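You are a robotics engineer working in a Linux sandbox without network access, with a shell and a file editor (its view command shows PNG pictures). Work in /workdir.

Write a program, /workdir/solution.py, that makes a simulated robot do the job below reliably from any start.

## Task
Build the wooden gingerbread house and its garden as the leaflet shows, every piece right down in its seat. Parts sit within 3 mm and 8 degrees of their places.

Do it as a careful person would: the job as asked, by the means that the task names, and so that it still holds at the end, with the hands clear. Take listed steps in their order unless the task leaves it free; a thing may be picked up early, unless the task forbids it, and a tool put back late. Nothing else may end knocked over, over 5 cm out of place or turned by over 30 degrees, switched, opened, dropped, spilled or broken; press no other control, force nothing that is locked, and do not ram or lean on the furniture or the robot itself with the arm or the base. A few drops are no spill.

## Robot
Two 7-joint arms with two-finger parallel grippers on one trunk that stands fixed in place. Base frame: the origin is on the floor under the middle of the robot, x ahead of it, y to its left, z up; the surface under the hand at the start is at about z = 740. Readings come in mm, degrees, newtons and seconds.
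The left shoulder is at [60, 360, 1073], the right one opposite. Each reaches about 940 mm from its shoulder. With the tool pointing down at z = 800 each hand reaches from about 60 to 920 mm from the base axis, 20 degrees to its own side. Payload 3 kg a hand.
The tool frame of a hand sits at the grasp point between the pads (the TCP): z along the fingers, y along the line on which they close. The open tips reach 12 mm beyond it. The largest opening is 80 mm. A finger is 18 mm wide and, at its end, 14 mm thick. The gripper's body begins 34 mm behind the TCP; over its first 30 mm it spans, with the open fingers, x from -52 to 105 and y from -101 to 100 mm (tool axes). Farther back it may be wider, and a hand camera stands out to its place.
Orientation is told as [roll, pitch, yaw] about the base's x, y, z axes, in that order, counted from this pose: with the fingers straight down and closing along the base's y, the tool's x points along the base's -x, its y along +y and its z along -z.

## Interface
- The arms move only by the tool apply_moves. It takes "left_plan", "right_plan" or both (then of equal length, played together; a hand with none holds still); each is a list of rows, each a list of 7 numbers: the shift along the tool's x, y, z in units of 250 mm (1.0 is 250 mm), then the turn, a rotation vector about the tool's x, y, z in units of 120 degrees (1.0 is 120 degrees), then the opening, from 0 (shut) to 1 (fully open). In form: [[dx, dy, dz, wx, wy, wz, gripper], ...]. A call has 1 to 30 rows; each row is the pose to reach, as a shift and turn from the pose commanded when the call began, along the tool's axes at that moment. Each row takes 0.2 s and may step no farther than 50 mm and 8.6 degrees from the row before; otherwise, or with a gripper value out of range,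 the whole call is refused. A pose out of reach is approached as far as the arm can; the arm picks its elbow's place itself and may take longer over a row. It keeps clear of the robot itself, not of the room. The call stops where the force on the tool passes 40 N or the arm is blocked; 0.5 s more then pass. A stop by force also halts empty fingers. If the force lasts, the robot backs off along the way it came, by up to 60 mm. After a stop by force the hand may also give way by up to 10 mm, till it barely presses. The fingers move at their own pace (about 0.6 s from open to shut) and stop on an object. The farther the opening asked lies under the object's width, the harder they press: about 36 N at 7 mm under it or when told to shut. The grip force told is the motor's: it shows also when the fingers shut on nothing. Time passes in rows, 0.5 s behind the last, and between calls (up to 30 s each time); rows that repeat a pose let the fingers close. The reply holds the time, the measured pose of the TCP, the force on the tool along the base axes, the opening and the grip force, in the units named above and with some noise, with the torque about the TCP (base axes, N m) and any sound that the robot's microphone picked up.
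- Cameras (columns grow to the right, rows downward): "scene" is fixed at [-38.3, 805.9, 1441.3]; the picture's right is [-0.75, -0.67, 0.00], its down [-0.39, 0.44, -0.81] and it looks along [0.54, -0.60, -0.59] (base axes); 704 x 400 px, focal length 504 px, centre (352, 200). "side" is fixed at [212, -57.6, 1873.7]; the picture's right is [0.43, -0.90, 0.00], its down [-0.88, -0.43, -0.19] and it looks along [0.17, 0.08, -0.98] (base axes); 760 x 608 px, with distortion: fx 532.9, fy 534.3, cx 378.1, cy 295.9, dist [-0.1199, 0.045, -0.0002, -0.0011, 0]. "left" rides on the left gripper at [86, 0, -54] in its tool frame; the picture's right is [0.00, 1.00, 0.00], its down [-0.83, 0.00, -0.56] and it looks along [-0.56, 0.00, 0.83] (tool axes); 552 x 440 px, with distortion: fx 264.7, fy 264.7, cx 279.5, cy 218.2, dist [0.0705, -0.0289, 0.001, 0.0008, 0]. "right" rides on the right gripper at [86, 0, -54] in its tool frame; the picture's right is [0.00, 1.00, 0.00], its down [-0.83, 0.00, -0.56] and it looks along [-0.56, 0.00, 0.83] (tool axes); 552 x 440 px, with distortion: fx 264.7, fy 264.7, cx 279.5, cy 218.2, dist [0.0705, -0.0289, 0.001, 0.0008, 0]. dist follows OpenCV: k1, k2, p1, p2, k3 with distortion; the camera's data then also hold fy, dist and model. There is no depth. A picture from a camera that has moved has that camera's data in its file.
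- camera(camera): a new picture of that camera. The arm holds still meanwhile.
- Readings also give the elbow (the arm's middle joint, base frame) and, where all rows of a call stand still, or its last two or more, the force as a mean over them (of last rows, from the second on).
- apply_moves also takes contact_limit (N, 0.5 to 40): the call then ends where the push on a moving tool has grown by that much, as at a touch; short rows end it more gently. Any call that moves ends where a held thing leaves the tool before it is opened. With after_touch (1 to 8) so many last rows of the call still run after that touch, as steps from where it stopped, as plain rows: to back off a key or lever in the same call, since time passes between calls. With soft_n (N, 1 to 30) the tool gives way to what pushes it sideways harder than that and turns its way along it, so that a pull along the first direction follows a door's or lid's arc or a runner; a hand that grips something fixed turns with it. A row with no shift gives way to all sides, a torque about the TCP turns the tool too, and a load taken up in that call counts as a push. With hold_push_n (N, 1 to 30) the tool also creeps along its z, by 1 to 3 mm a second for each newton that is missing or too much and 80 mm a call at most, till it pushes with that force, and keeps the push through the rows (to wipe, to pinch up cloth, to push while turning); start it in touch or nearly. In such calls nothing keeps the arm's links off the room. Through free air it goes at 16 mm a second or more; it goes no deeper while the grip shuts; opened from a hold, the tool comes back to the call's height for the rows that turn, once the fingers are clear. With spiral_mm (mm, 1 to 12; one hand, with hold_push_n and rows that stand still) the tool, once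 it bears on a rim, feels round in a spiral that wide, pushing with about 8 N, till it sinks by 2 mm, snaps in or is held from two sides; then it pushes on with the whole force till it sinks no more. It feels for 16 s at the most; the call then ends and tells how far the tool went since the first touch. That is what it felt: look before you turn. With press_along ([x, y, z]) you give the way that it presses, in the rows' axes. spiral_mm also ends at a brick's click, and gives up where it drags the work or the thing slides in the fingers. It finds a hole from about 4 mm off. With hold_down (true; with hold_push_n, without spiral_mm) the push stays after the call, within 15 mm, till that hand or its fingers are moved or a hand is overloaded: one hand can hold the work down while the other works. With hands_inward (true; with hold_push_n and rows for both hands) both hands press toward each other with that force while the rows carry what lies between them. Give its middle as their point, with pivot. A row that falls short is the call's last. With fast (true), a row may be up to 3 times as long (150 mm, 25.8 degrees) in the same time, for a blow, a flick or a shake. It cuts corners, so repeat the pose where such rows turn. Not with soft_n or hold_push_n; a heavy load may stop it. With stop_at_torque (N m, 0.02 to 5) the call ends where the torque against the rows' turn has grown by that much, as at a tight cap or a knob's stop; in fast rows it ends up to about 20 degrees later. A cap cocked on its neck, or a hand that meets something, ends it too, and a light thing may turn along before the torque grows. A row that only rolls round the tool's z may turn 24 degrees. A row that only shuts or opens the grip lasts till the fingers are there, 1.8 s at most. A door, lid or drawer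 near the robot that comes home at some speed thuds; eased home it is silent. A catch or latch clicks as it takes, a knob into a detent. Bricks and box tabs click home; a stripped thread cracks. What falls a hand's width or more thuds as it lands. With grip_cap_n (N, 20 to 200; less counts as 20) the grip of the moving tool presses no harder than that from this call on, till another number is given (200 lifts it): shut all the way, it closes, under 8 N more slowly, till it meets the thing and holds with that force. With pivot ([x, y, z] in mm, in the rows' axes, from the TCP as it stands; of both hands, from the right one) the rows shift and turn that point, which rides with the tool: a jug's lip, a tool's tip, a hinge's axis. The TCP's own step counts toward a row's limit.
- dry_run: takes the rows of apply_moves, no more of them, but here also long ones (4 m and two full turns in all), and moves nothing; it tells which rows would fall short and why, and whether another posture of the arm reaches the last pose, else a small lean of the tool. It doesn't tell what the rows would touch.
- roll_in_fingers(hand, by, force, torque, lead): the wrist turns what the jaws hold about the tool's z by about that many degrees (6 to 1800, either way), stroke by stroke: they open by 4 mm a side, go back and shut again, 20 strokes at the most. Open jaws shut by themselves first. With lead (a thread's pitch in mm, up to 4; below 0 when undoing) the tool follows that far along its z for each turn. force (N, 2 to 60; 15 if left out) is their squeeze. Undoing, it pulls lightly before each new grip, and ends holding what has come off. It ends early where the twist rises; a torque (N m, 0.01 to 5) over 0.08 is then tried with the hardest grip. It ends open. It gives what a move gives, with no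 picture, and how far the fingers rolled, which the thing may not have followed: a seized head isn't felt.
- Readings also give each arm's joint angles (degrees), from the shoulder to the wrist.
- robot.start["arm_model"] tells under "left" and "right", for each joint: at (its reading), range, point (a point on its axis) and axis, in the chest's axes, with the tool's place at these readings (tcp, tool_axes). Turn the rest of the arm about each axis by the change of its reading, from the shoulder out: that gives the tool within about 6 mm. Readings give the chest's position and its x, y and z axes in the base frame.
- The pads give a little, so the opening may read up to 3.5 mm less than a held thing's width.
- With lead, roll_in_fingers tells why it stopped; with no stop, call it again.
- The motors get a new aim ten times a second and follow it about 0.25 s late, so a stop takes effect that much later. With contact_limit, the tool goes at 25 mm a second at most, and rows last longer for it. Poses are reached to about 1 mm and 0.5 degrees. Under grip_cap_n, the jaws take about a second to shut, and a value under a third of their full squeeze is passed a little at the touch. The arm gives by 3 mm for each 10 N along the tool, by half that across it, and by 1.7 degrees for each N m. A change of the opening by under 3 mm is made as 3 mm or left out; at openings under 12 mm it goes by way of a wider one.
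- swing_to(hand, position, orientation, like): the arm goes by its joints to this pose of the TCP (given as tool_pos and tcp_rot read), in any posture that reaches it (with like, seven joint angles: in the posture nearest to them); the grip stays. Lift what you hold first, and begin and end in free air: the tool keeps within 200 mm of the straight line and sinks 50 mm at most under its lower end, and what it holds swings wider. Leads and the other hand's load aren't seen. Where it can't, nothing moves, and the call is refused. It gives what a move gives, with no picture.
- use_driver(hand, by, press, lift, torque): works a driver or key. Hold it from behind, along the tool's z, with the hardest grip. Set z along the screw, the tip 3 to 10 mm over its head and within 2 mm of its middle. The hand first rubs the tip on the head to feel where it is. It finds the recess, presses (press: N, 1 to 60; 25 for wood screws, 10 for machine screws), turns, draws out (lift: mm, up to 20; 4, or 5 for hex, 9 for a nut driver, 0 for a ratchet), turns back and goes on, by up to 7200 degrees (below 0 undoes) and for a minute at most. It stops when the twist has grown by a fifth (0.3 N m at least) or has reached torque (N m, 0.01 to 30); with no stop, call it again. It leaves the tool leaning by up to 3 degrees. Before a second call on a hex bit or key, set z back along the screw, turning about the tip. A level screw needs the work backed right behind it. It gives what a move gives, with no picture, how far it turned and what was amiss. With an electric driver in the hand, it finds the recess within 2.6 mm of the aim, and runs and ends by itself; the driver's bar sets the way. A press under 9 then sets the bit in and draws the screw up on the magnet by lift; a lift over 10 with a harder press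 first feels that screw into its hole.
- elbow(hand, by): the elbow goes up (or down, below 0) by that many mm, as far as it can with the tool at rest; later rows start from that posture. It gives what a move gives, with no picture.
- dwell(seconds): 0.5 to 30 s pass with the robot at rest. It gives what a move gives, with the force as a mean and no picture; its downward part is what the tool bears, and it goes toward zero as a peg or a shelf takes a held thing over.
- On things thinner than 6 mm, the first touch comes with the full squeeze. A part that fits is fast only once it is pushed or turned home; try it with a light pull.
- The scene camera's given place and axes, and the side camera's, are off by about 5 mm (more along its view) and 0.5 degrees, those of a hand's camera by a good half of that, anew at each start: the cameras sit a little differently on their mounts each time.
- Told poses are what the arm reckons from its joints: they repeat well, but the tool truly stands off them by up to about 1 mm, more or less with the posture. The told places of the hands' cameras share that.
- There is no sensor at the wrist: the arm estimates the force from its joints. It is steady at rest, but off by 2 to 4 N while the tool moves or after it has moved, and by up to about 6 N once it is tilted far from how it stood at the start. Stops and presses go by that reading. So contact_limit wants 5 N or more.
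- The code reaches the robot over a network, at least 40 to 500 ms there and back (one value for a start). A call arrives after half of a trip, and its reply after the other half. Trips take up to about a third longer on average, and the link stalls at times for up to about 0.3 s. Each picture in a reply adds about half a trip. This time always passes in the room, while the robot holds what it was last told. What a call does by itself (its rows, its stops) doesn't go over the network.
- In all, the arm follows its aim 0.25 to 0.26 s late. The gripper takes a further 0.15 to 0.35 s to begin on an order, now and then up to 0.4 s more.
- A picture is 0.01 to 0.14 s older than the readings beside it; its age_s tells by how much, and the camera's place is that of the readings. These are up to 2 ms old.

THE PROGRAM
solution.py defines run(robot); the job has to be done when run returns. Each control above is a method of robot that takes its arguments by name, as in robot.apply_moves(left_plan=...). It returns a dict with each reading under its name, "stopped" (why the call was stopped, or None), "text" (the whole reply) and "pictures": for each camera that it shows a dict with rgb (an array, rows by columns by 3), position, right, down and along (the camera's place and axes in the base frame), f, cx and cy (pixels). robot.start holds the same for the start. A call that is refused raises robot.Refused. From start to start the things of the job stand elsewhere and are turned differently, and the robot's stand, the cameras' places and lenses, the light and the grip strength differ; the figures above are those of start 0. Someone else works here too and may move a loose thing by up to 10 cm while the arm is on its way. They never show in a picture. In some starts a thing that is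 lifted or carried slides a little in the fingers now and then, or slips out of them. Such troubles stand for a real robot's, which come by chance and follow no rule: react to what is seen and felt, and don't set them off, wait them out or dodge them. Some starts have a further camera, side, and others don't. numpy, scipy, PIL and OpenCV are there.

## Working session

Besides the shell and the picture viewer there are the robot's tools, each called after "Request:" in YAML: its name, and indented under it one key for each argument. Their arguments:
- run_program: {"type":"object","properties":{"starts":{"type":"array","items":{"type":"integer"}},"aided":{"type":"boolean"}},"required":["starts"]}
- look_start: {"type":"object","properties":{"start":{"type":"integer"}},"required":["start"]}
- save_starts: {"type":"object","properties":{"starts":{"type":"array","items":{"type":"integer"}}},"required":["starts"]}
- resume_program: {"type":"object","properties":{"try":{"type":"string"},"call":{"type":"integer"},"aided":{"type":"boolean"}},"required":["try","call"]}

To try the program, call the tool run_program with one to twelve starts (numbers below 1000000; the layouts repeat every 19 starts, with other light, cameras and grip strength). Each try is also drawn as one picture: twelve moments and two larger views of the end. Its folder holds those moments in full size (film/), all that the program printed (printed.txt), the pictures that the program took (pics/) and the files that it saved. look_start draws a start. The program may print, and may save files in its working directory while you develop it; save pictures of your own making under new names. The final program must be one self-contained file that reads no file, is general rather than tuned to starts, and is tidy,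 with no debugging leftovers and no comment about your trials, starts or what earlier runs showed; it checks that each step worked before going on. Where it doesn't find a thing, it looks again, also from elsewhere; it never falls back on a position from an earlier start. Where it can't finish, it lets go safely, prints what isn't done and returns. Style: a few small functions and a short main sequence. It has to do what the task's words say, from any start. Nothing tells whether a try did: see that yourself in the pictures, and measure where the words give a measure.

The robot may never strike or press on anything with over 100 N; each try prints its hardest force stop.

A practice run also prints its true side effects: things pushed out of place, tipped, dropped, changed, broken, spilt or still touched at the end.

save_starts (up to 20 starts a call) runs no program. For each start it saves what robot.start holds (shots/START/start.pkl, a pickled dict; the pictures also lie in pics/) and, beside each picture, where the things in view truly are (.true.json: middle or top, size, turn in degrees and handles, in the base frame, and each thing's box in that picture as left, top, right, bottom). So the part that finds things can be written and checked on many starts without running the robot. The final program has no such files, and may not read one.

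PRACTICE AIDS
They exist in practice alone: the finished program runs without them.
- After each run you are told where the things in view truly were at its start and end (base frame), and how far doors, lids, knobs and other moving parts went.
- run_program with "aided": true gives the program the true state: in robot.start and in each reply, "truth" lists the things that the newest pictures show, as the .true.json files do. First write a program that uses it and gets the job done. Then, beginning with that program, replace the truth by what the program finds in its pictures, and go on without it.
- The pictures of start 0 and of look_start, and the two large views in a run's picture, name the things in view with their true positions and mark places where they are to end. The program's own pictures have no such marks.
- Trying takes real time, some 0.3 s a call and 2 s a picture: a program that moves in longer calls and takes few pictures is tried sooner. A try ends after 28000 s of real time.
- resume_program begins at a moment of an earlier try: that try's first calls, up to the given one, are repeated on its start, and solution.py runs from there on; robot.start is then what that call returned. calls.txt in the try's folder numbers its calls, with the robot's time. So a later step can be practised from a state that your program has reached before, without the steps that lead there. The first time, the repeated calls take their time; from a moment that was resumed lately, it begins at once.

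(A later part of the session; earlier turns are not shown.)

View /workdir/pics/m0.png

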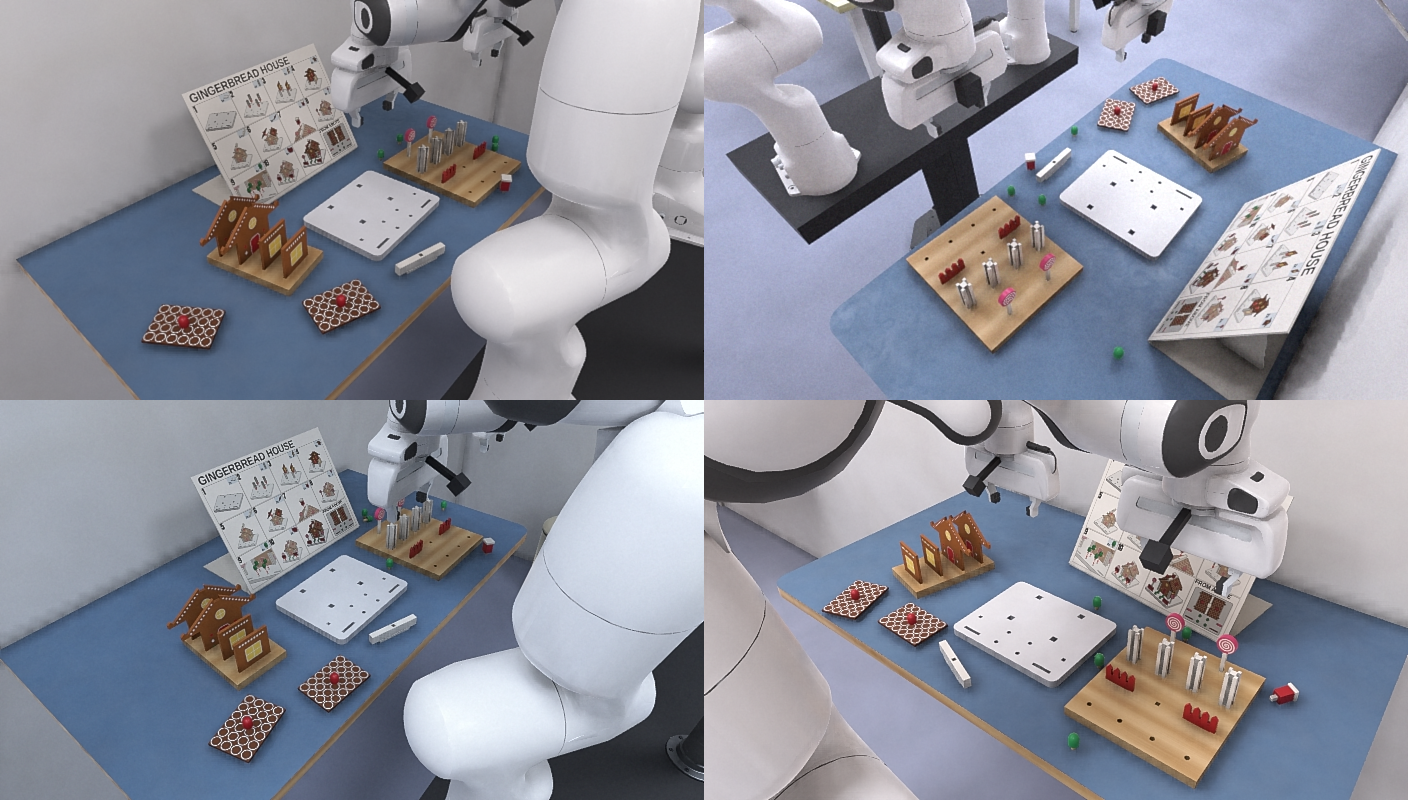

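View /workdir/pics/m4.png

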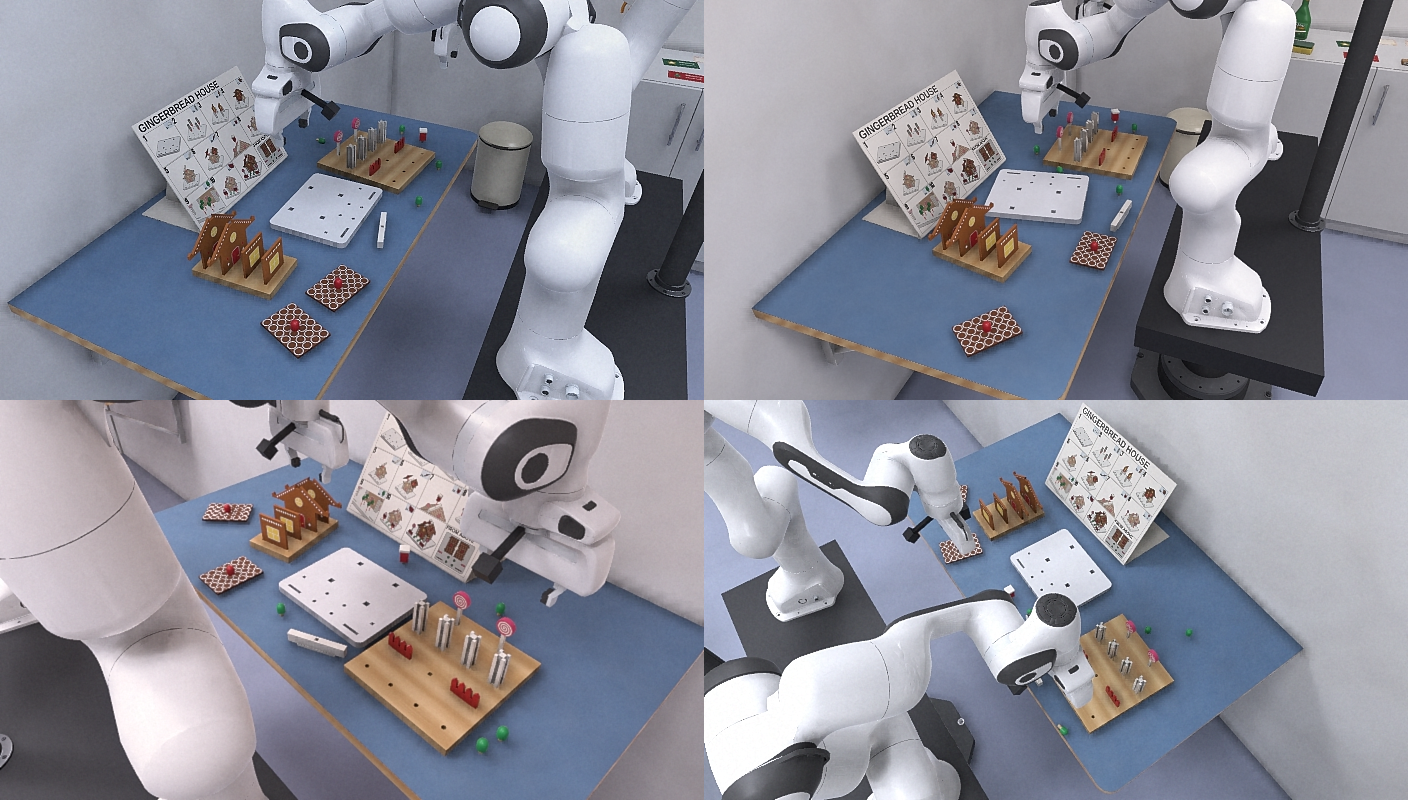

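View /workdir/pics/m8.png

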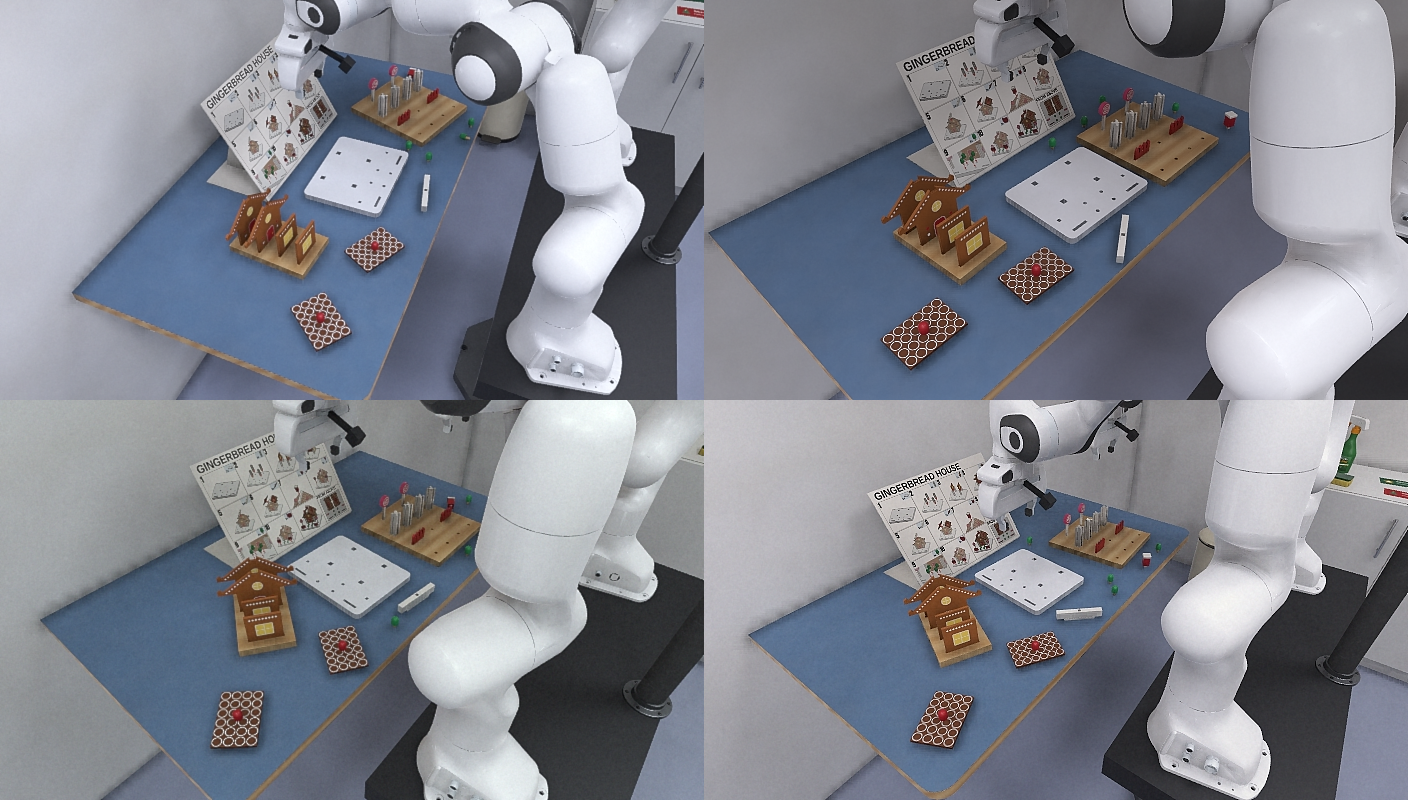

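View /workdir/pics/m12.png

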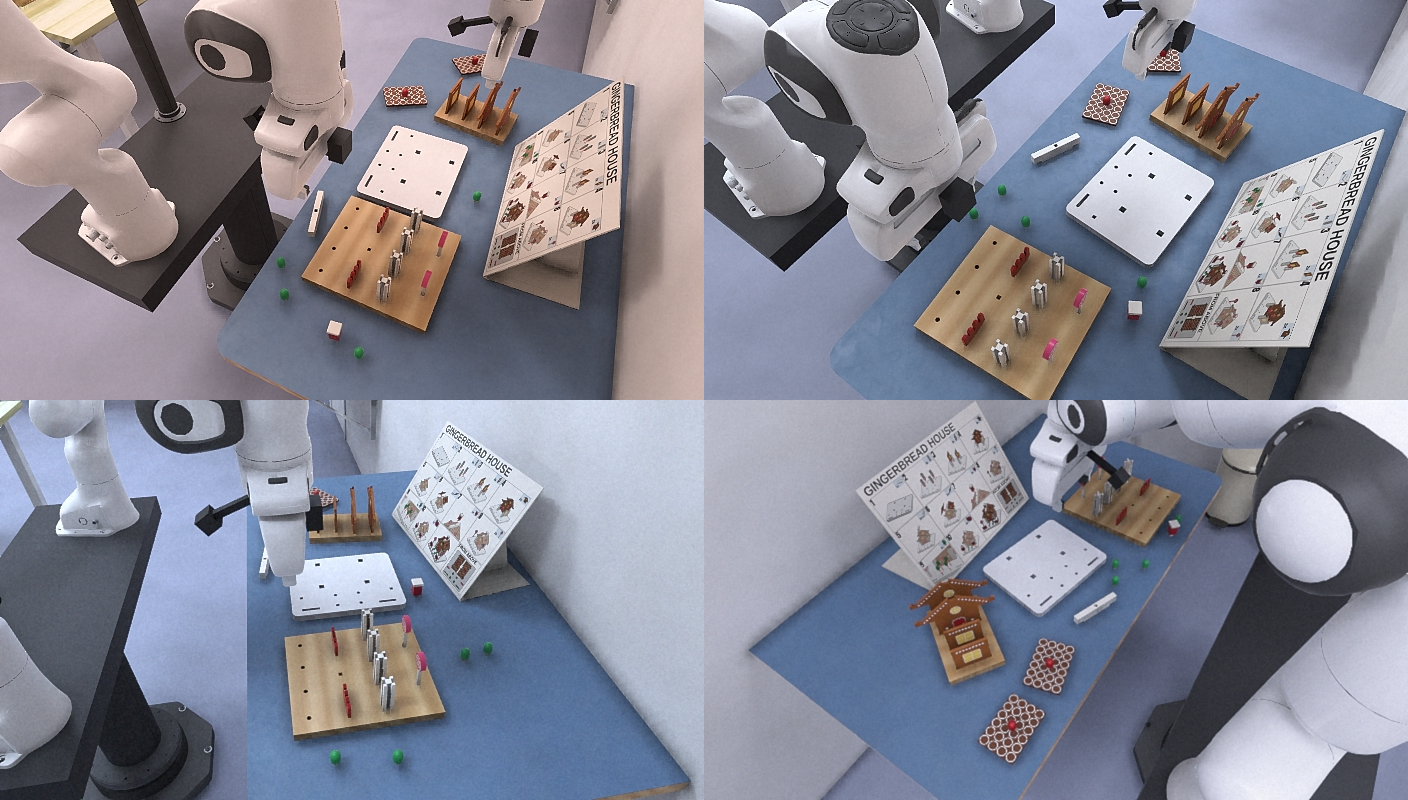

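View /workdir/pics/m16.png

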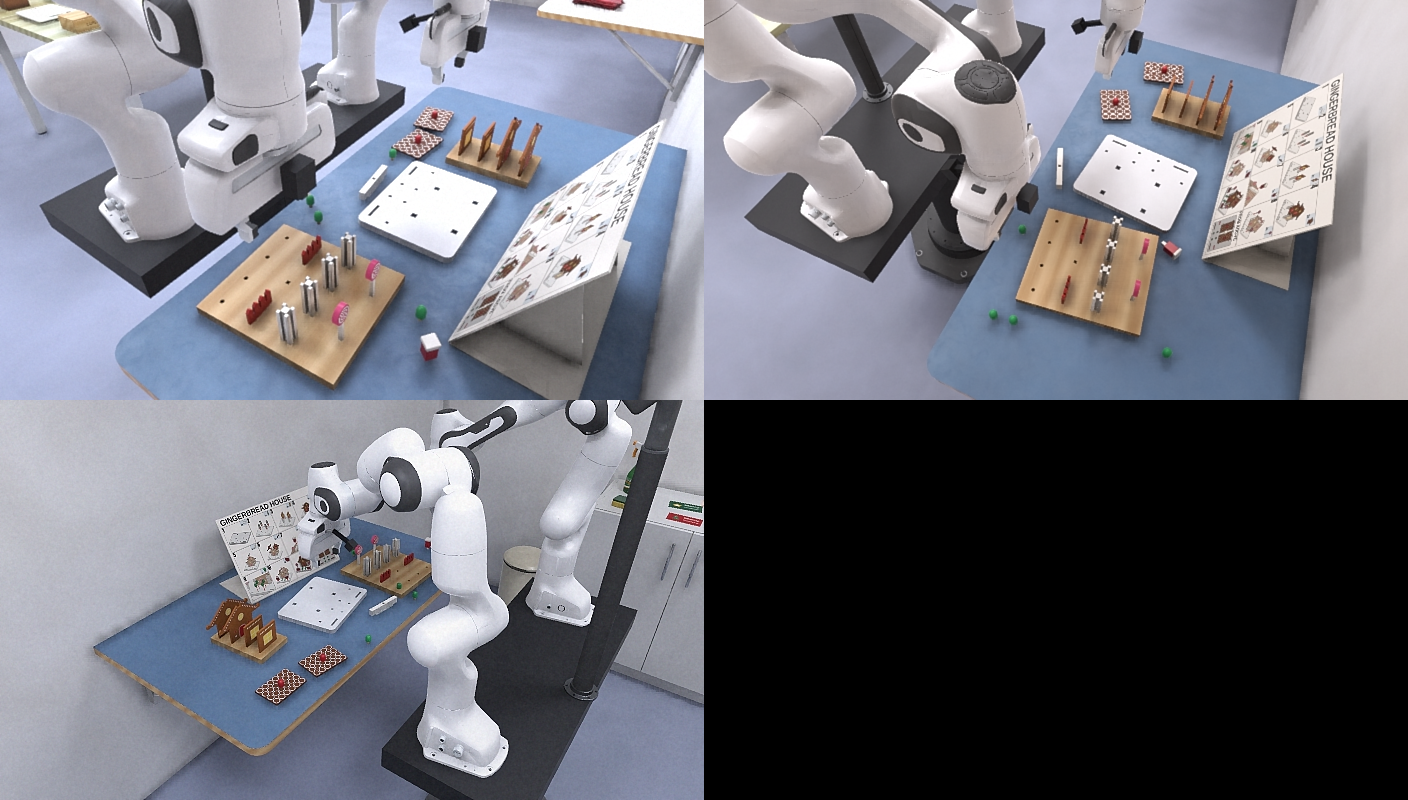

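```bash
cd /workdir; python3 -c "
import json,pickle
for i in range(19):
    s=pickle.load(open(f'shots/{i}/start.pkl','rb'))
    t=json.load(open(f'shots/{i}/pics/000_scene.true.json'))['things']
    f=lambda x:'%d,%d/%d'%(x['centre'][0],x['centre'][1],x['yaw'])+('T%d'%x['tilt'] if x['tilt'] else '')
    print(i, len(s['pictures']), len(t), s['pictures']['left']['f'], 'B',f(t[0]),'P',f(t[1]),'W',f(t[5]),'beam',f(t[9]),'R',f(t[10]),f(t[11]),'C',f(t[12]),'G',f(t[-1]))
"
```

```text
0 4 16 264.7 B 541,78/-86 P 548,-125/-90 W 534,326/-77 beam 362,146/-14 R 403,339/-19 576,555/-56 C 356,-199/-59 G 695,-229/-172
1 4 16 264.7 B 673,49/-179 P 603,-188/-94 W 621,364/-107 beam 471,16/-178 R 469,281/-156 486,442/160 C 428,-23/139 G 430,143/87
2 4 16 264.7 B 578,30/-90 P 600,-203/-90 W 576,315/-94 beam 412,60/161 R 419,251/-4 473,426/14 C 391,-356/-127 G 559,-138/45
3 4 16 264.7 B 628,-70/-90 P 662,-276/-90 W 598,261/-104 beam 455,-23/158 R 490,138/-2 472,301/108 C 747,-522/55T86 G 621,-229/-62
4 4 16 264.7 B 643,85/-88 P 672,-112/-96 W 628,369/-87 beam 477,116/-161 R 485,338/-15 508,482/70 C 548,-375/111 G 628,-401/-104
5 4 16 264.7 B 525,136/12 P 478,-63/-88 W 489,409/-98 beam 285,155/174 R 313,303/0 442,617/-39 C 448,-367/35 G 617,-79/-1
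6 4 16 264.7 B 535,-92/-88 P 548,-275/-90 W 515,162/-77 beam 378,-166/-155 R 376,140/-90 518,386/-135 C 706,-87/-50 G 469,-526/8
7 4 16 264.7 B 677,-24/-92 P 638,-271/-93 W 595,263/-93 beam 428,-231/179 R 473,228/-103 553,420/144 C 508,-8/-180 G 856,-403/72
8 4 16 264.7 B 601,30/-89 P 631,-239/-108 W 606,339/-94 beam 409,37/-167 R 466,261/153 501,490/-127 C 624,-503/-87T86 G 443,-105/-150
9 4 16 264.7 B 610,69/-92 P 646,-116/-91 W 624,359/-87 beam 439,129/-148 R 506,310/-4 557,532/-180 C 488,-406/-24 G 771,-25/19
10 4 16 264.7 B 542,90/176 P 548,-125/-90 W 530,385/-126 beam 349,59/173 R 384,295/55 423,554/-138 C 513,-383/-149T86 G 340,161/15
11 4 16 264.7 B 627,135/175 P 606,-103/-86 W 569,457/-116 beam 415,189/133 R 431,355/-33 459,615/-155 C 381,-140/-57 G 388,-251/176
12 4 16 264.7 B 553,68/-90 P 615,-113/-91 W 571,336/-98 beam 393,-159/17 R 429,337/-61 576,579/-52 C 558,-400/7 G 719,39/95
13 4 16 264.7 B 694,40/-94 P 652,-214/-86 W 631,311/-96 beam 474,43/156 R 493,231/14 524,465/-148 C 806,-196/120 G 436,-195/-146
14 4 16 264.7 B 681,-79/0 P 698,-275/-90 W 650,186/-96 beam 497,41/172 R 535,192/7 667,371/-147 C 843,-145/89 G 593,-539/-16
15 4 16 264.7 B 619,53/-100 P 599,-181/-90 W 589,379/-122 beam 439,108/-21 R 448,293/-165 434,449/1 C 390,-235/-44 G 395,-286/-2
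16 4 16 264.7 B 507,-19/-89 P 467,-266/-86 W 479,228/-88 beam 366,-21/7 R 364,195/-5 340,339/9 C 670,-343/52 G 292,-159/4
17 4 16 264.7 B 648,-4/174 P 653,-183/-83 W 644,289/-89 beam 455,-50/22 R 508,235/23 598,427/104 C 782,-158/66T86 G 449,-255/31
18 4 16 264.7 B 665,94/-80 P 644,-130/-92 W 651,377/-85 beam 490,-5/-10 R 481,325/170 506,478/179 C 578,-456/-80 G 426,174/-84
```

```bash
mkdir -p /workdir/dev; cd /workdir/dev; cat > lib0.py <<'EOF'
import numpy as np, cv2, pickle, time
from scipy.spatial.transform import Rotation as Rot
R0=np.diag([-1.,1,-1])
def rot(roll=0,pitch=0,yaw=0): return Rot.from_euler('xyz',[roll,pitch,yaw],degrees=True).as_matrix()@R0
class Arm:
    def __init__(s,robot,side):
        s.r=robot; s.side=side; s.last=robot.start; s.sync(); s.g=robot.start[side+'_width']/80; s.g=min(s.g,1)
    def meas(s):
        return np.array(s.last[s.side+'_tool_pos'],float), rot(*s.last[s.side+'_tcp_rot'])
    def sync(s): s.p,s.R=s.meas()
    def rows(s,p,R,g,step=40,ang=8):
        d=s.R.T@(np.array(p,float)-s.p); w=Rot.from_matrix(s.R.T@R).as_rotvec(degrees=True)
        n=max(1,int(np.ceil(max(np.linalg.norm(d)/step,np.linalg.norm(w)/ang))))
        return [list(d*k/n/250)+list(w*k/n/120)+[g] for k in range(1,n+1)]
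    def go(s,p,R=None,g=None,step=40,hold=0,**kw):
        R=s.R if R is None else R; s.g=s.g if g is None else g
        while True:
            rows=s.rows(p,R,s.g,step); done=len(rows)+hold<=30
            rows=rows+[rows[-1]]*hold if done else rows[:min(30,len(rows)-1)]
            s.last=s.r.apply_moves(**{s.side+'_plan':[[float(x) for x in r] for r in rows]},**kw)
            r=np.array(rows[-1]); s.p=s.p+s.R@r[:3]*250; s.R=s.R@Rot.from_rotvec(r[3:6]*120,degrees=True).as_matrix()
            if s.last['stopped']:
                print('STOP',s.last['stopped']); s.sync(); return s.last
            if done: return s.last
    def cam_to(s,c,R): return s.go(np.array(c)-R@np.array([86,0,-54.]),R)
    def shot(s,name):
        o=s.r.camera(camera=s.side); pic=o['pictures'][s.side]
        pickle.dump((pic,{k:v for k,v in o.items() if k!='pictures'}),open(name+'.pkl','wb')); return pic
EOF
cat > tri.py <<'EOF'
import numpy as np,cv2,pickle
def ray(p,uv):
    K=np.array([[p['f'],0,p['cx']],[0,p.get('fy',p['f']),p['cy']],[0,0,1]])
    x=cv2.undistortPoints(np.array(uv,float).reshape(-1,1,2),K,np.array(p.get('dist',[0,0,0,0,0]),float)).reshape(-1,2)
    d=x[:,:1]*p['right']+x[:,1:]*p['down']+p['along']
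    return d/np.linalg.norm(d,axis=1)[:,None]
def tri(obs):
    A=np.zeros((3,3));b=np.zeros(3)
    for p,uv in obs:
        d=ray(p,uv)[0];M=np.eye(3)-np.outer(d,d);A+=M;b+=M@p['position']
    return np.linalg.solve(A,b)
def onz(p,uv,z):
    d=ray(p,uv);return p['position']+d*((z-p['position'][2])/d[:,2:])
def proj(p,X):
    X=np.array(X,float).reshape(-1,3)-p['position']
    c=np.stack([X@p['right'],X@p['down'],X@p['along']],1)
    K=np.array([[p['f'],0,p['cx']],[0,p.get('fy',p['f']),p['cy']],[0,0,1]])
    return cv2.projectPoints(c,np.zeros(3),np.zeros(3),K,np.array(p.get('dist',[0,0,0,0,0]),float))[0].reshape(-1,2)
EOF
python3 -c "
from tri import *
s=pickle.load(open('../shots/0/start.pkl','rb'))['pictures']
print(tri([(s['scene'],(182,94)),(s['side'],(366,-8))]))
print(tri([(s['scene'],(315,44)),(s['side'],(571,68))]))
print(onz(s['side'],(517,188),740),onz(s['left'],(138,270),740),onz(s['left'],(398,262),740))
"
```

```text
[899.27330101 299.73805528 996.11293677]
[ 924.80468587 -124.12005935  990.33570107]
[[ 773.29033316 -139.57277028  740.        ]] [[ 770.50555771 -138.69921055  740.        ]] [[752.85179016 289.96454744 740.        ]]
```

```bash
cd /workdir/dev; cat lib0.py > ../solution.py; cat >> ../solution.py <<'EOF'
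def run(robot):
    L=Arm(robot,'left'); Rr=Arm(robot,'right')
    Rr.go([450,-500,1050])
    A=np.array([753,290,740.]);B=np.array([771,-139,740.]);U=np.array([150,12,253.])
    for row,v in enumerate([0.72,0.44,0.16]):
        for col in ([0,1,2,3] if row%2==0 else [3,2,1,0]):
            c=A+(B-A)*(col+0.5)/4+U*v
            pitch=-26 if row<2 else -12
            R=rot(0,pitch,0); al=R@np.array([-0.56,0,0.83])
            if row==2 and col==0: c=c+[0,-70,0]
            L.cam_to(c-al*(135 if row<2 else 140),R); L.shot(f'leaf{row}{col}')
            print(L.last['text'])
    L.go([550,100,1000],rot())
EOF
```

```text
(no output)
```

Request:
run_program:
  starts: [0]

```text
start 0: the program ran to its end; ended at 28 s after 26 calls; force stops 0; side effects: none; picture: runs/002_start0/film.png
truly, at the start (base frame, mm): snowy base board middle [541.0, 78.0, 749.0], turned -86.0 degrees; grooved corner post middle [548.0, -125.0, 787.0], turned -90.0 degrees; grooved corner post middle [548.0, -185.0, 787.0], turned -90.0 degrees; grooved corner post middle [548.0, -245.0, 787.0], turned -90.0 degrees; grooved corner post middle [548.0, -305.0, 787.0], turned -90.0 degrees; window wall middle [534.0, 326.0, 788.0], turned -77.0 degrees; window wall middle [582.0, 338.0, 788.0], turned -77.0 degrees; door gable middle [631.0, 349.0, 809.0], turned -77.0 degrees; door gable middle [680.0, 360.0, 809.0], turned -77.0 degrees; white ridge beam middle [362.0, 146.0, 753.0], turned -14.0 degrees; roof panel middle [403.0, 339.0, 756.0], turned -19.0 degrees; roof panel middle [576.0, 555.0, 756.0], turned -56.0 degrees; red chimney middle [356.0, -199.0, 763.0], turned -59.0 degrees; wooden lollipop middle [618.0, -165.0, 791.0], turned -90.0 degrees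; wooden lollipop middle [618.0, -265.0, 791.0], turned -90.0 degrees; wooden gumdrop middle [695.0, -229.0, 756.0], turned -172.0 degrees
truly, at the end (base frame, mm): snowy base board middle [541.0, 78.0, 749.0], turned -86.0 degrees; grooved corner post middle [548.0, -125.0, 787.0], turned -90.0 degrees; grooved corner post middle [548.0, -185.0, 787.0], turned -90.0 degrees; grooved corner post middle [548.0, -245.0, 787.0], turned -90.0 degrees; grooved corner post middle [548.0, -305.0, 787.0], turned -90.0 degrees; window wall middle [534.0, 326.0, 788.0], turned -77.0 degrees; window wall middle [582.0, 338.0, 788.0], turned -77.0 degrees; door gable middle [631.0, 349.0, 809.0], turned -77.0 degrees; door gable middle [680.0, 360.0, 809.0], turned -77.0 degrees; white ridge beam middle [362.0, 146.0, 753.0], turned -14.0 degrees; roof panel middle [403.0, 339.0, 756.0], turned -19.0 degrees; roof panel middle [576.0, 555.0, 756.0], turned -56.0 degrees; red chimney middle [356.0, -199.0, 763.0], turned -59.0 degrees; wooden lollipop middle [618.0, -165.0, 791.0], turned -90.0 degrees; wooden lollipop middle [618.0, -265.0, 791.0], turned -90.0 degrees; wooden gumdrop middle [695.0, -229.0, 756.0], turned -172.0 degrees
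les: [-9.3, -22.1, -10.0, 144.8, -4.5, 57.1, -16.3]
right_elbow: [14.1, -367.2, 1396.2]
left joints allow a turn about the tool's z of: [250.0, -130.0]
chest position: [0.3, -0.2, 1073.0]
chest axes: [[1.0, 0.0, 0.0], [0.0, 1.0, 0.0001], [0.0, -0.0001, 1.0]]
t: 20.7
left_tool_pos: [775.0, 196.2, 842.6]
left_tcp_rot: [0.1, -12.0, -0.1]
left_ft_force: [0.9, -0.9, -0.6]
left_wrist_torque: [0.04, -0.04, 0.23]
left_width: 80.1
left_grip_force: 0.0
left_joint angles: [13.6, 43.7, -0.5, 91.9, -4.5, 32.7, 16.7]
left_elbow: [330.0, 295.0, 1244.0]
right_tool_pos: [449.6, -500.8, 1050.0]
right_tcp_rot: [0.0, 0.0, 0.1]
right_ft_force: [0.5, 0.2, -1.0]
right_wrist_torque: [0.12, 0.03, 0.03]
right_width: 80.1
right_grip_force: 0.0
right_joint angles: [-9.3, -22.2, -10.0, 144.8, -4.5, 57.1, -16.3]
right_elbow: [14.1, -367.2, 1396.2]
left joints allow a turn about the tool's z of: [250.0, -130.0]
chest position: [0.3, -0.3, 1073.0]
chest axes: [[1.0, -0.0001, 0.0], [0.0001, 1.0, 0.0002], [0.0, -0.0002, 1.0]]
t: 22.5
left_tool_pos: [778.9, 89.6, 842.9]
left_tcp_rot: [0.1, -12.0, -0.1]
left_ft_force: [0.8, -0.8, -1.7]
left_wrist_torque: [0.0, 0.07, 0.0]
left_width: 80.1
left_grip_force: 0.0
left_joint angles: [22.1, 50.0, -1.2, 80.1, -5.6, 38.9, 25.4]
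left_elbow: [334.1, 249.8, 1213.2]
right_tool_pos: [449.6, -500.8, 1050.1]
right_tcp_rot: [0.0, 0.0, 0.1]
right_ft_force: [1.2, 0.1, -0.5]
right_wrist_torque: [0.09, 0.09, -0.09]
right_width: 80.1
right_grip_force: 0.0
right_joint angles: [-9.3, -22.2, -10.0, 144.8, -4.5, 57.1, -16.3]
right_elbow: [14.1, -367.2, 1396.2]
left joints allow a turn about the tool's z of: [260.0, -110.0]
chest position: [0.3, -0.2, 1073.0]
chest axes: [[1.0, -0.0002, 0.0], [0.0002, 1.0, 0.0001], [0.0, -0.0001, 1.0]]
t: 24.2
left_tool_pos: [783.8, -17.6, 842.8]
left_tcp_rot: [0.1, -12.0, -0.1]
left_ft_force: [2.2, 0.4, 0.2]
left_wrist_torque: [0.0, 0.16, 0.1]
left_width: 80.1
left_grip_force: 0.1
left_joint angles: [29.3, 62.0, -1.4, 57.8, -6.0, 49.9, 32.1]
left_elbow: [337.9, 206.1, 1148.9]
right_tool_pos: [449.7, -500.6, 1050.2]
right_tcp_rot: [0.0, 0.0, 0.1]
right_ft_force: [1.0, -0.6, -1.1]
right_wrist_torque: [0.05, 0.04, -0.08]
right_width: 80.1
right_grip_force: 0.0
right_joint angles: [-9.3, -22.2, -10.0, 144.8, -4.5, 57.1, -16.3]
right_elbow: [14.1, -367.2, 1396.2]
left joints allow a turn about the tool's z of: [250.0, -100.0]
chest position: [0.3, -0.2, 1073.0]
chest axes: [[1.0, -0.0002, 0.0], [0.0002, 1.0, 0.0001], [0.0, -0.0001, 1.0]]
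```

```bash
cd /workdir/; ls runs/002_start0 runs/002_start0/pics | head -70; cat runs/002_start0/calls.txt | cut -c1-200 | head; cd dev; python3 -c "
from tri import *
for r in range(3):
    ims=[]
    for c in range(4):
        p,o=pickle.load(open(f'../runs/002_start0/leaf{r}{c}.pkl','rb'))
        im=p['rgb'][::-1,::-1,::-1][110:335,140:410]
        ims.append(cv2.resize(im,None,fx=2.8,fy=2.8,interpolation=cv2.INTER_CUBIC))
    cv2.imwrite(f'../pics/leaf{r}.png',np.vstack([np.hstack(ims[:2]),np.hstack(ims[2:])]))
"
```

```text
runs/002_start0:
calls.txt
film
film.png
leaf00.pkl
leaf01.pkl
leaf02.pkl
leaf03.pkl
leaf10.pkl
leaf11.pkl
leaf12.pkl
leaf13.pkl
leaf20.pkl
leaf21.pkl
leaf22.pkl
leaf23.pkl
pics
printed.txt
solution.py

runs/002_start0/pics:
000_left.json
000_left.png
000_right.json
000_right.png
000_scene.json
000_scene.png
000_side.json
000_side.png
003_left.json
003_left.png
006_left.json
006_left.png
008_left.json
008_left.png
010_left.json
010_left.png
013_left.json
013_left.png
015_left.json
015_left.png
017_left.json
017_left.png
020_left.json
020_left.png
022_left.json
022_left.png
024_left.json
024_left.png
027_left.json
027_left.png
029_left.json
029_left.png
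1 1.6 s apply_moves
2 4.3 s apply_moves
3 4.5 s camera
4 5.9 s apply_moves
5 6.1 s camera
6 7.7 s apply_moves
7 7.9 s camera
8 9.3 s apply_moves
9 9.5 s camera
10 11.2 s apply_moves
```

View /workdir/pics/leaf0.png

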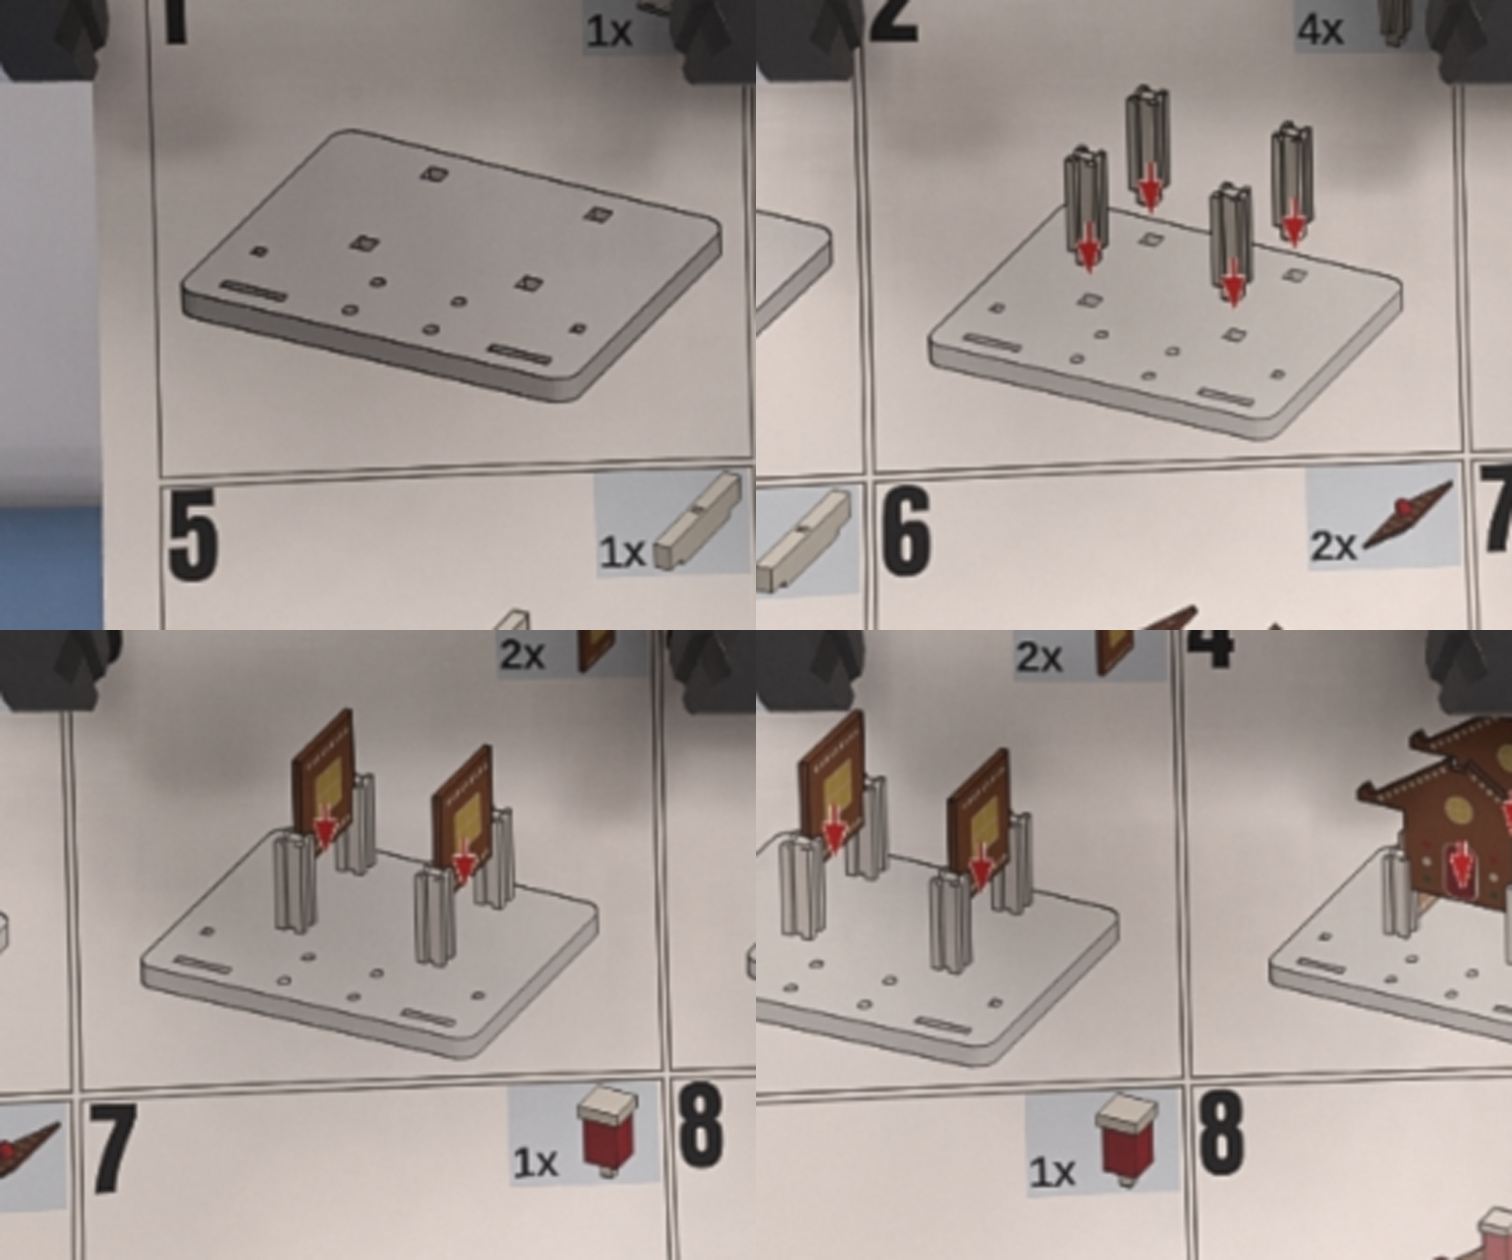

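View /workdir/pics/leaf1.png

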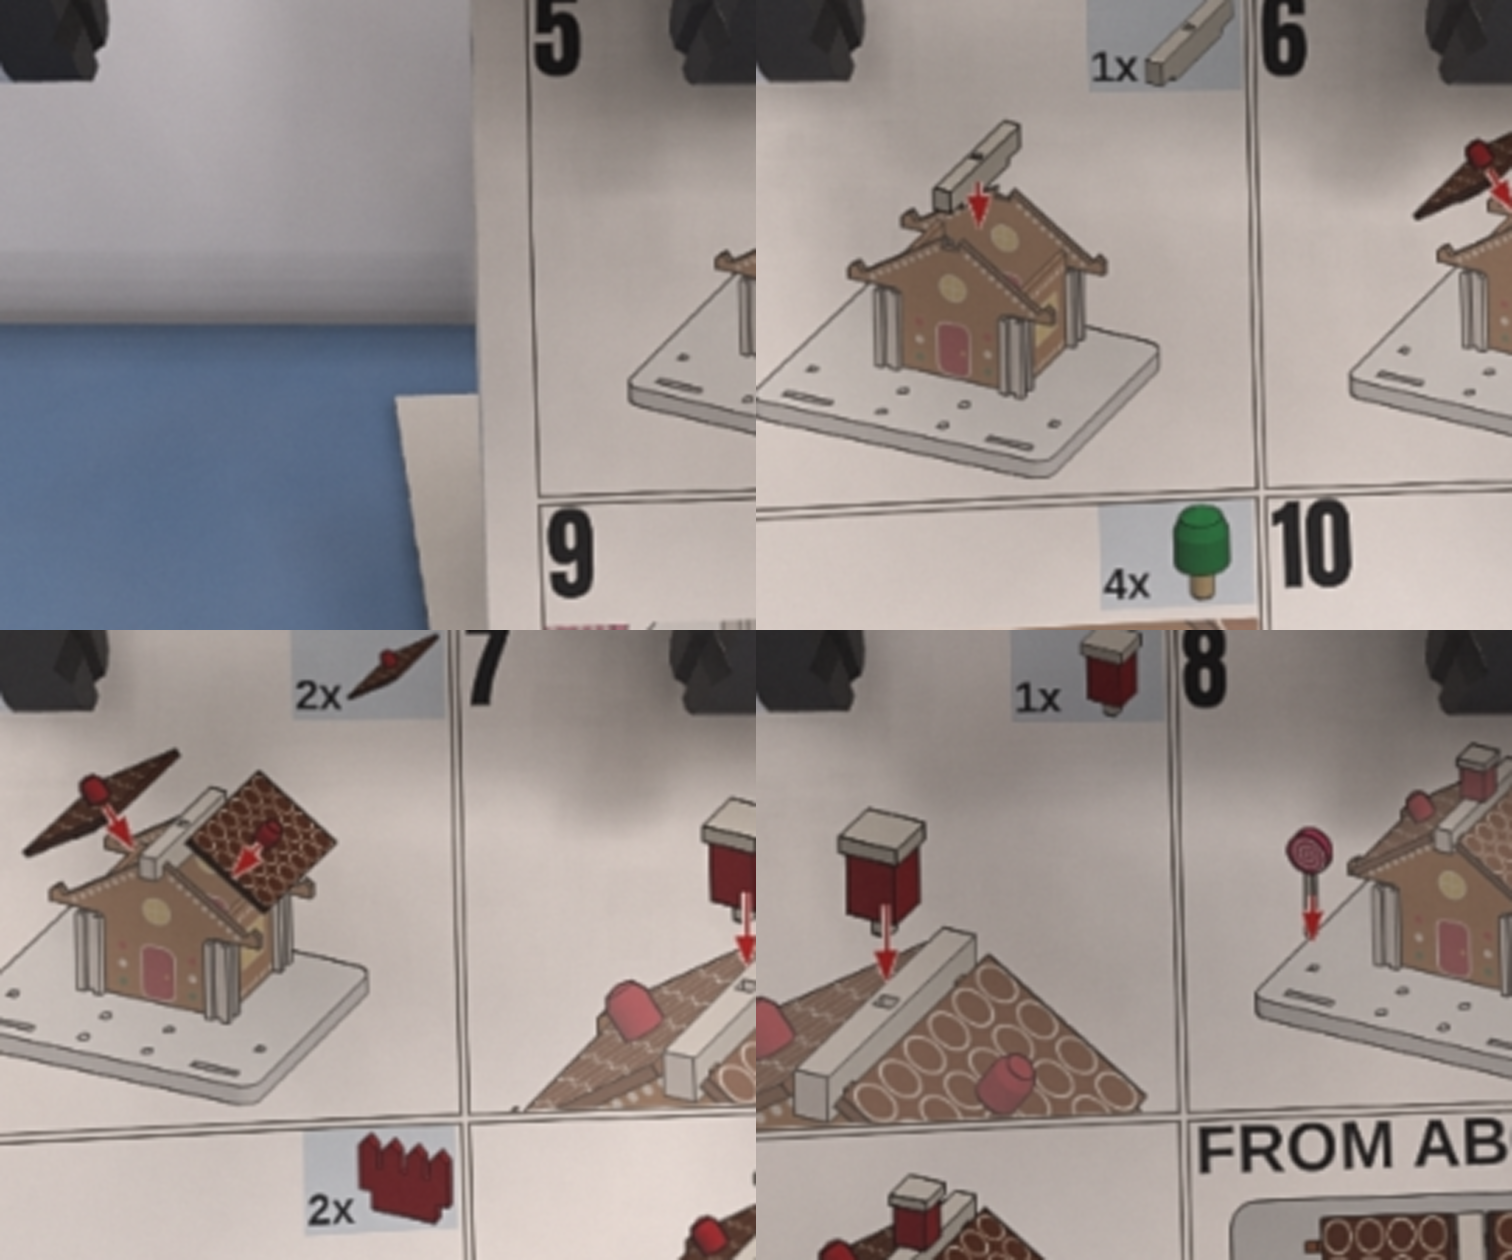

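View /workdir/pics/leaf2.png

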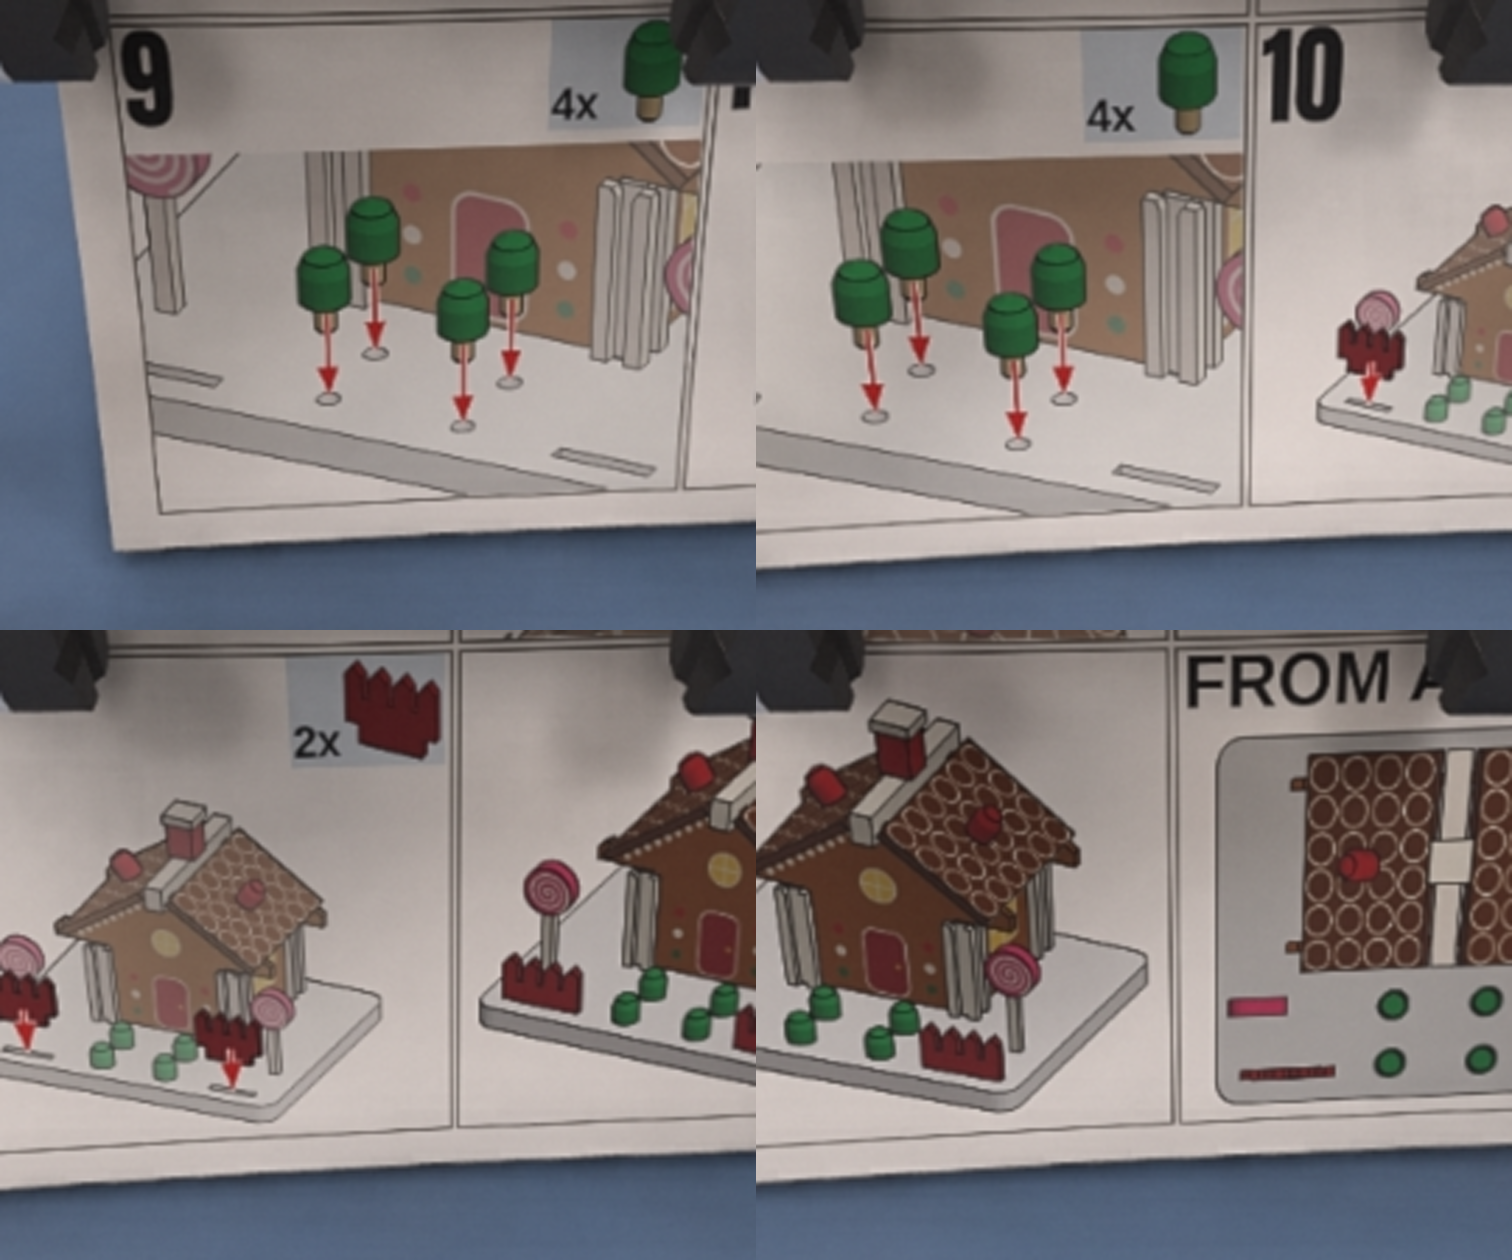

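```bash
cd /workdir/; grep -v "^right_\|chest\|elbow\|torque\|width\|grip_f" runs/002_start0/printed.txt | head -50; ls runs/002_start0/film
```

```text
t: 4.3
left_tool_pos: [847.4, 245.1, 978.6]
left_tcp_rot: [0.0, -25.9, -0.1]
left_ft_force: [0.8, -0.9, -3.1]
left_joint angles: [8.9, 38.4, -0.4, 85.0, -6.7, 31.2, 13.4]
left joints allow a turn about the tool's z of: [250.0, -130.0]
t: 5.9
left_tool_pos: [852.2, 138.5, 979.0]
left_tcp_rot: [0.1, -25.9, 0.0]
left_ft_force: [1.9, -1.5, -1.2]
left_joint angles: [18.2, 44.3, -2.4, 74.3, -9.4, 36.8, 23.1]
left joints allow a turn about the tool's z of: [250.0, -120.0]
t: 7.7
left_tool_pos: [855.6, 29.5, 978.4]
left_tcp_rot: [0.0, -25.9, -0.2]
left_ft_force: [1.6, 0.0, 0.9]
left_joint angles: [25.8, 56.1, -3.3, 53.3, -10.5, 47.4, 29.9]
left joints allow a turn about the tool's z of: [250.0, -100.0]
t: 9.3
left_tool_pos: [857.0, -11.5, 978.5]
left_tcp_rot: [-0.1, -26.0, -0.1]
left_ft_force: [0.0, 0.3, -0.7]
left_joint angles: [27.7, 71.9, -2.9, 24.5, -10.0, 60.6, 30.4]
left hand out of reach, approached as far as the arm can: row 2 (row 2: the arm is stretched; short by 30.0 mm and 0.0 degrees)
left joints allow a turn about the tool's z of: [240.0, -90.0]
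t: 11.2
left_tool_pos: [815.3, -14.4, 908.7]
left_tcp_rot: [-0.1, -26.2, -0.1]
left_ft_force: [-0.4, -1.9, 0.0]
left_joint angles: [32.9, 55.9, -8.2, 64.4, -9.4, 37.3, 36.0]
left joints allow a turn about the tool's z of: [260.0, -100.0]
t: 12.9
left_tool_pos: [810.8, 93.1, 907.8]
left_tcp_rot: [-0.1, -26.0, -0.1]
left_ft_force: [-0.6, -1.4, -0.8]
left_joint angles: [26.0, 45.3, -7.4, 84.1, -9.0, 26.9, 29.0]
left joints allow a turn about the tool's z of: [260.0, -120.0]
t: 14.6
left_tool_pos: [805.6, 199.2, 907.7]
left_tcp_rot: [-0.2, -26.0, -0.2]
left_ft_force: [-0.2, -2.4, 0.7]
left_joint angles: [16.5, 39.0, -4.8, 95.5, -7.3, 20.3, 19.4]
left joints allow a turn about the tool's z of: [260.0, -130.0]
t: 16.9
left_tool_pos: [802.4, 305.3, 907.4]
left_tcp_rot: [0.0, -26.0, -0.1]
left_ft_force: [1.3, 0.1, 0.7]
left_joint angles: [4.8, 36.1, -0.8, 100.9, -4.5, 17.2, 8.2]
left joints allow a turn about the tool's z of: [250.0, -150.0]
t: 19.3
00_0s.png
01_6s.png
02_6s.png
03_11s.png
04_11s.png
05_17s.png
06_17s.png
07_22s.png
08_22s.png
09_28s.png
10_28s.png
11_28s.png
```

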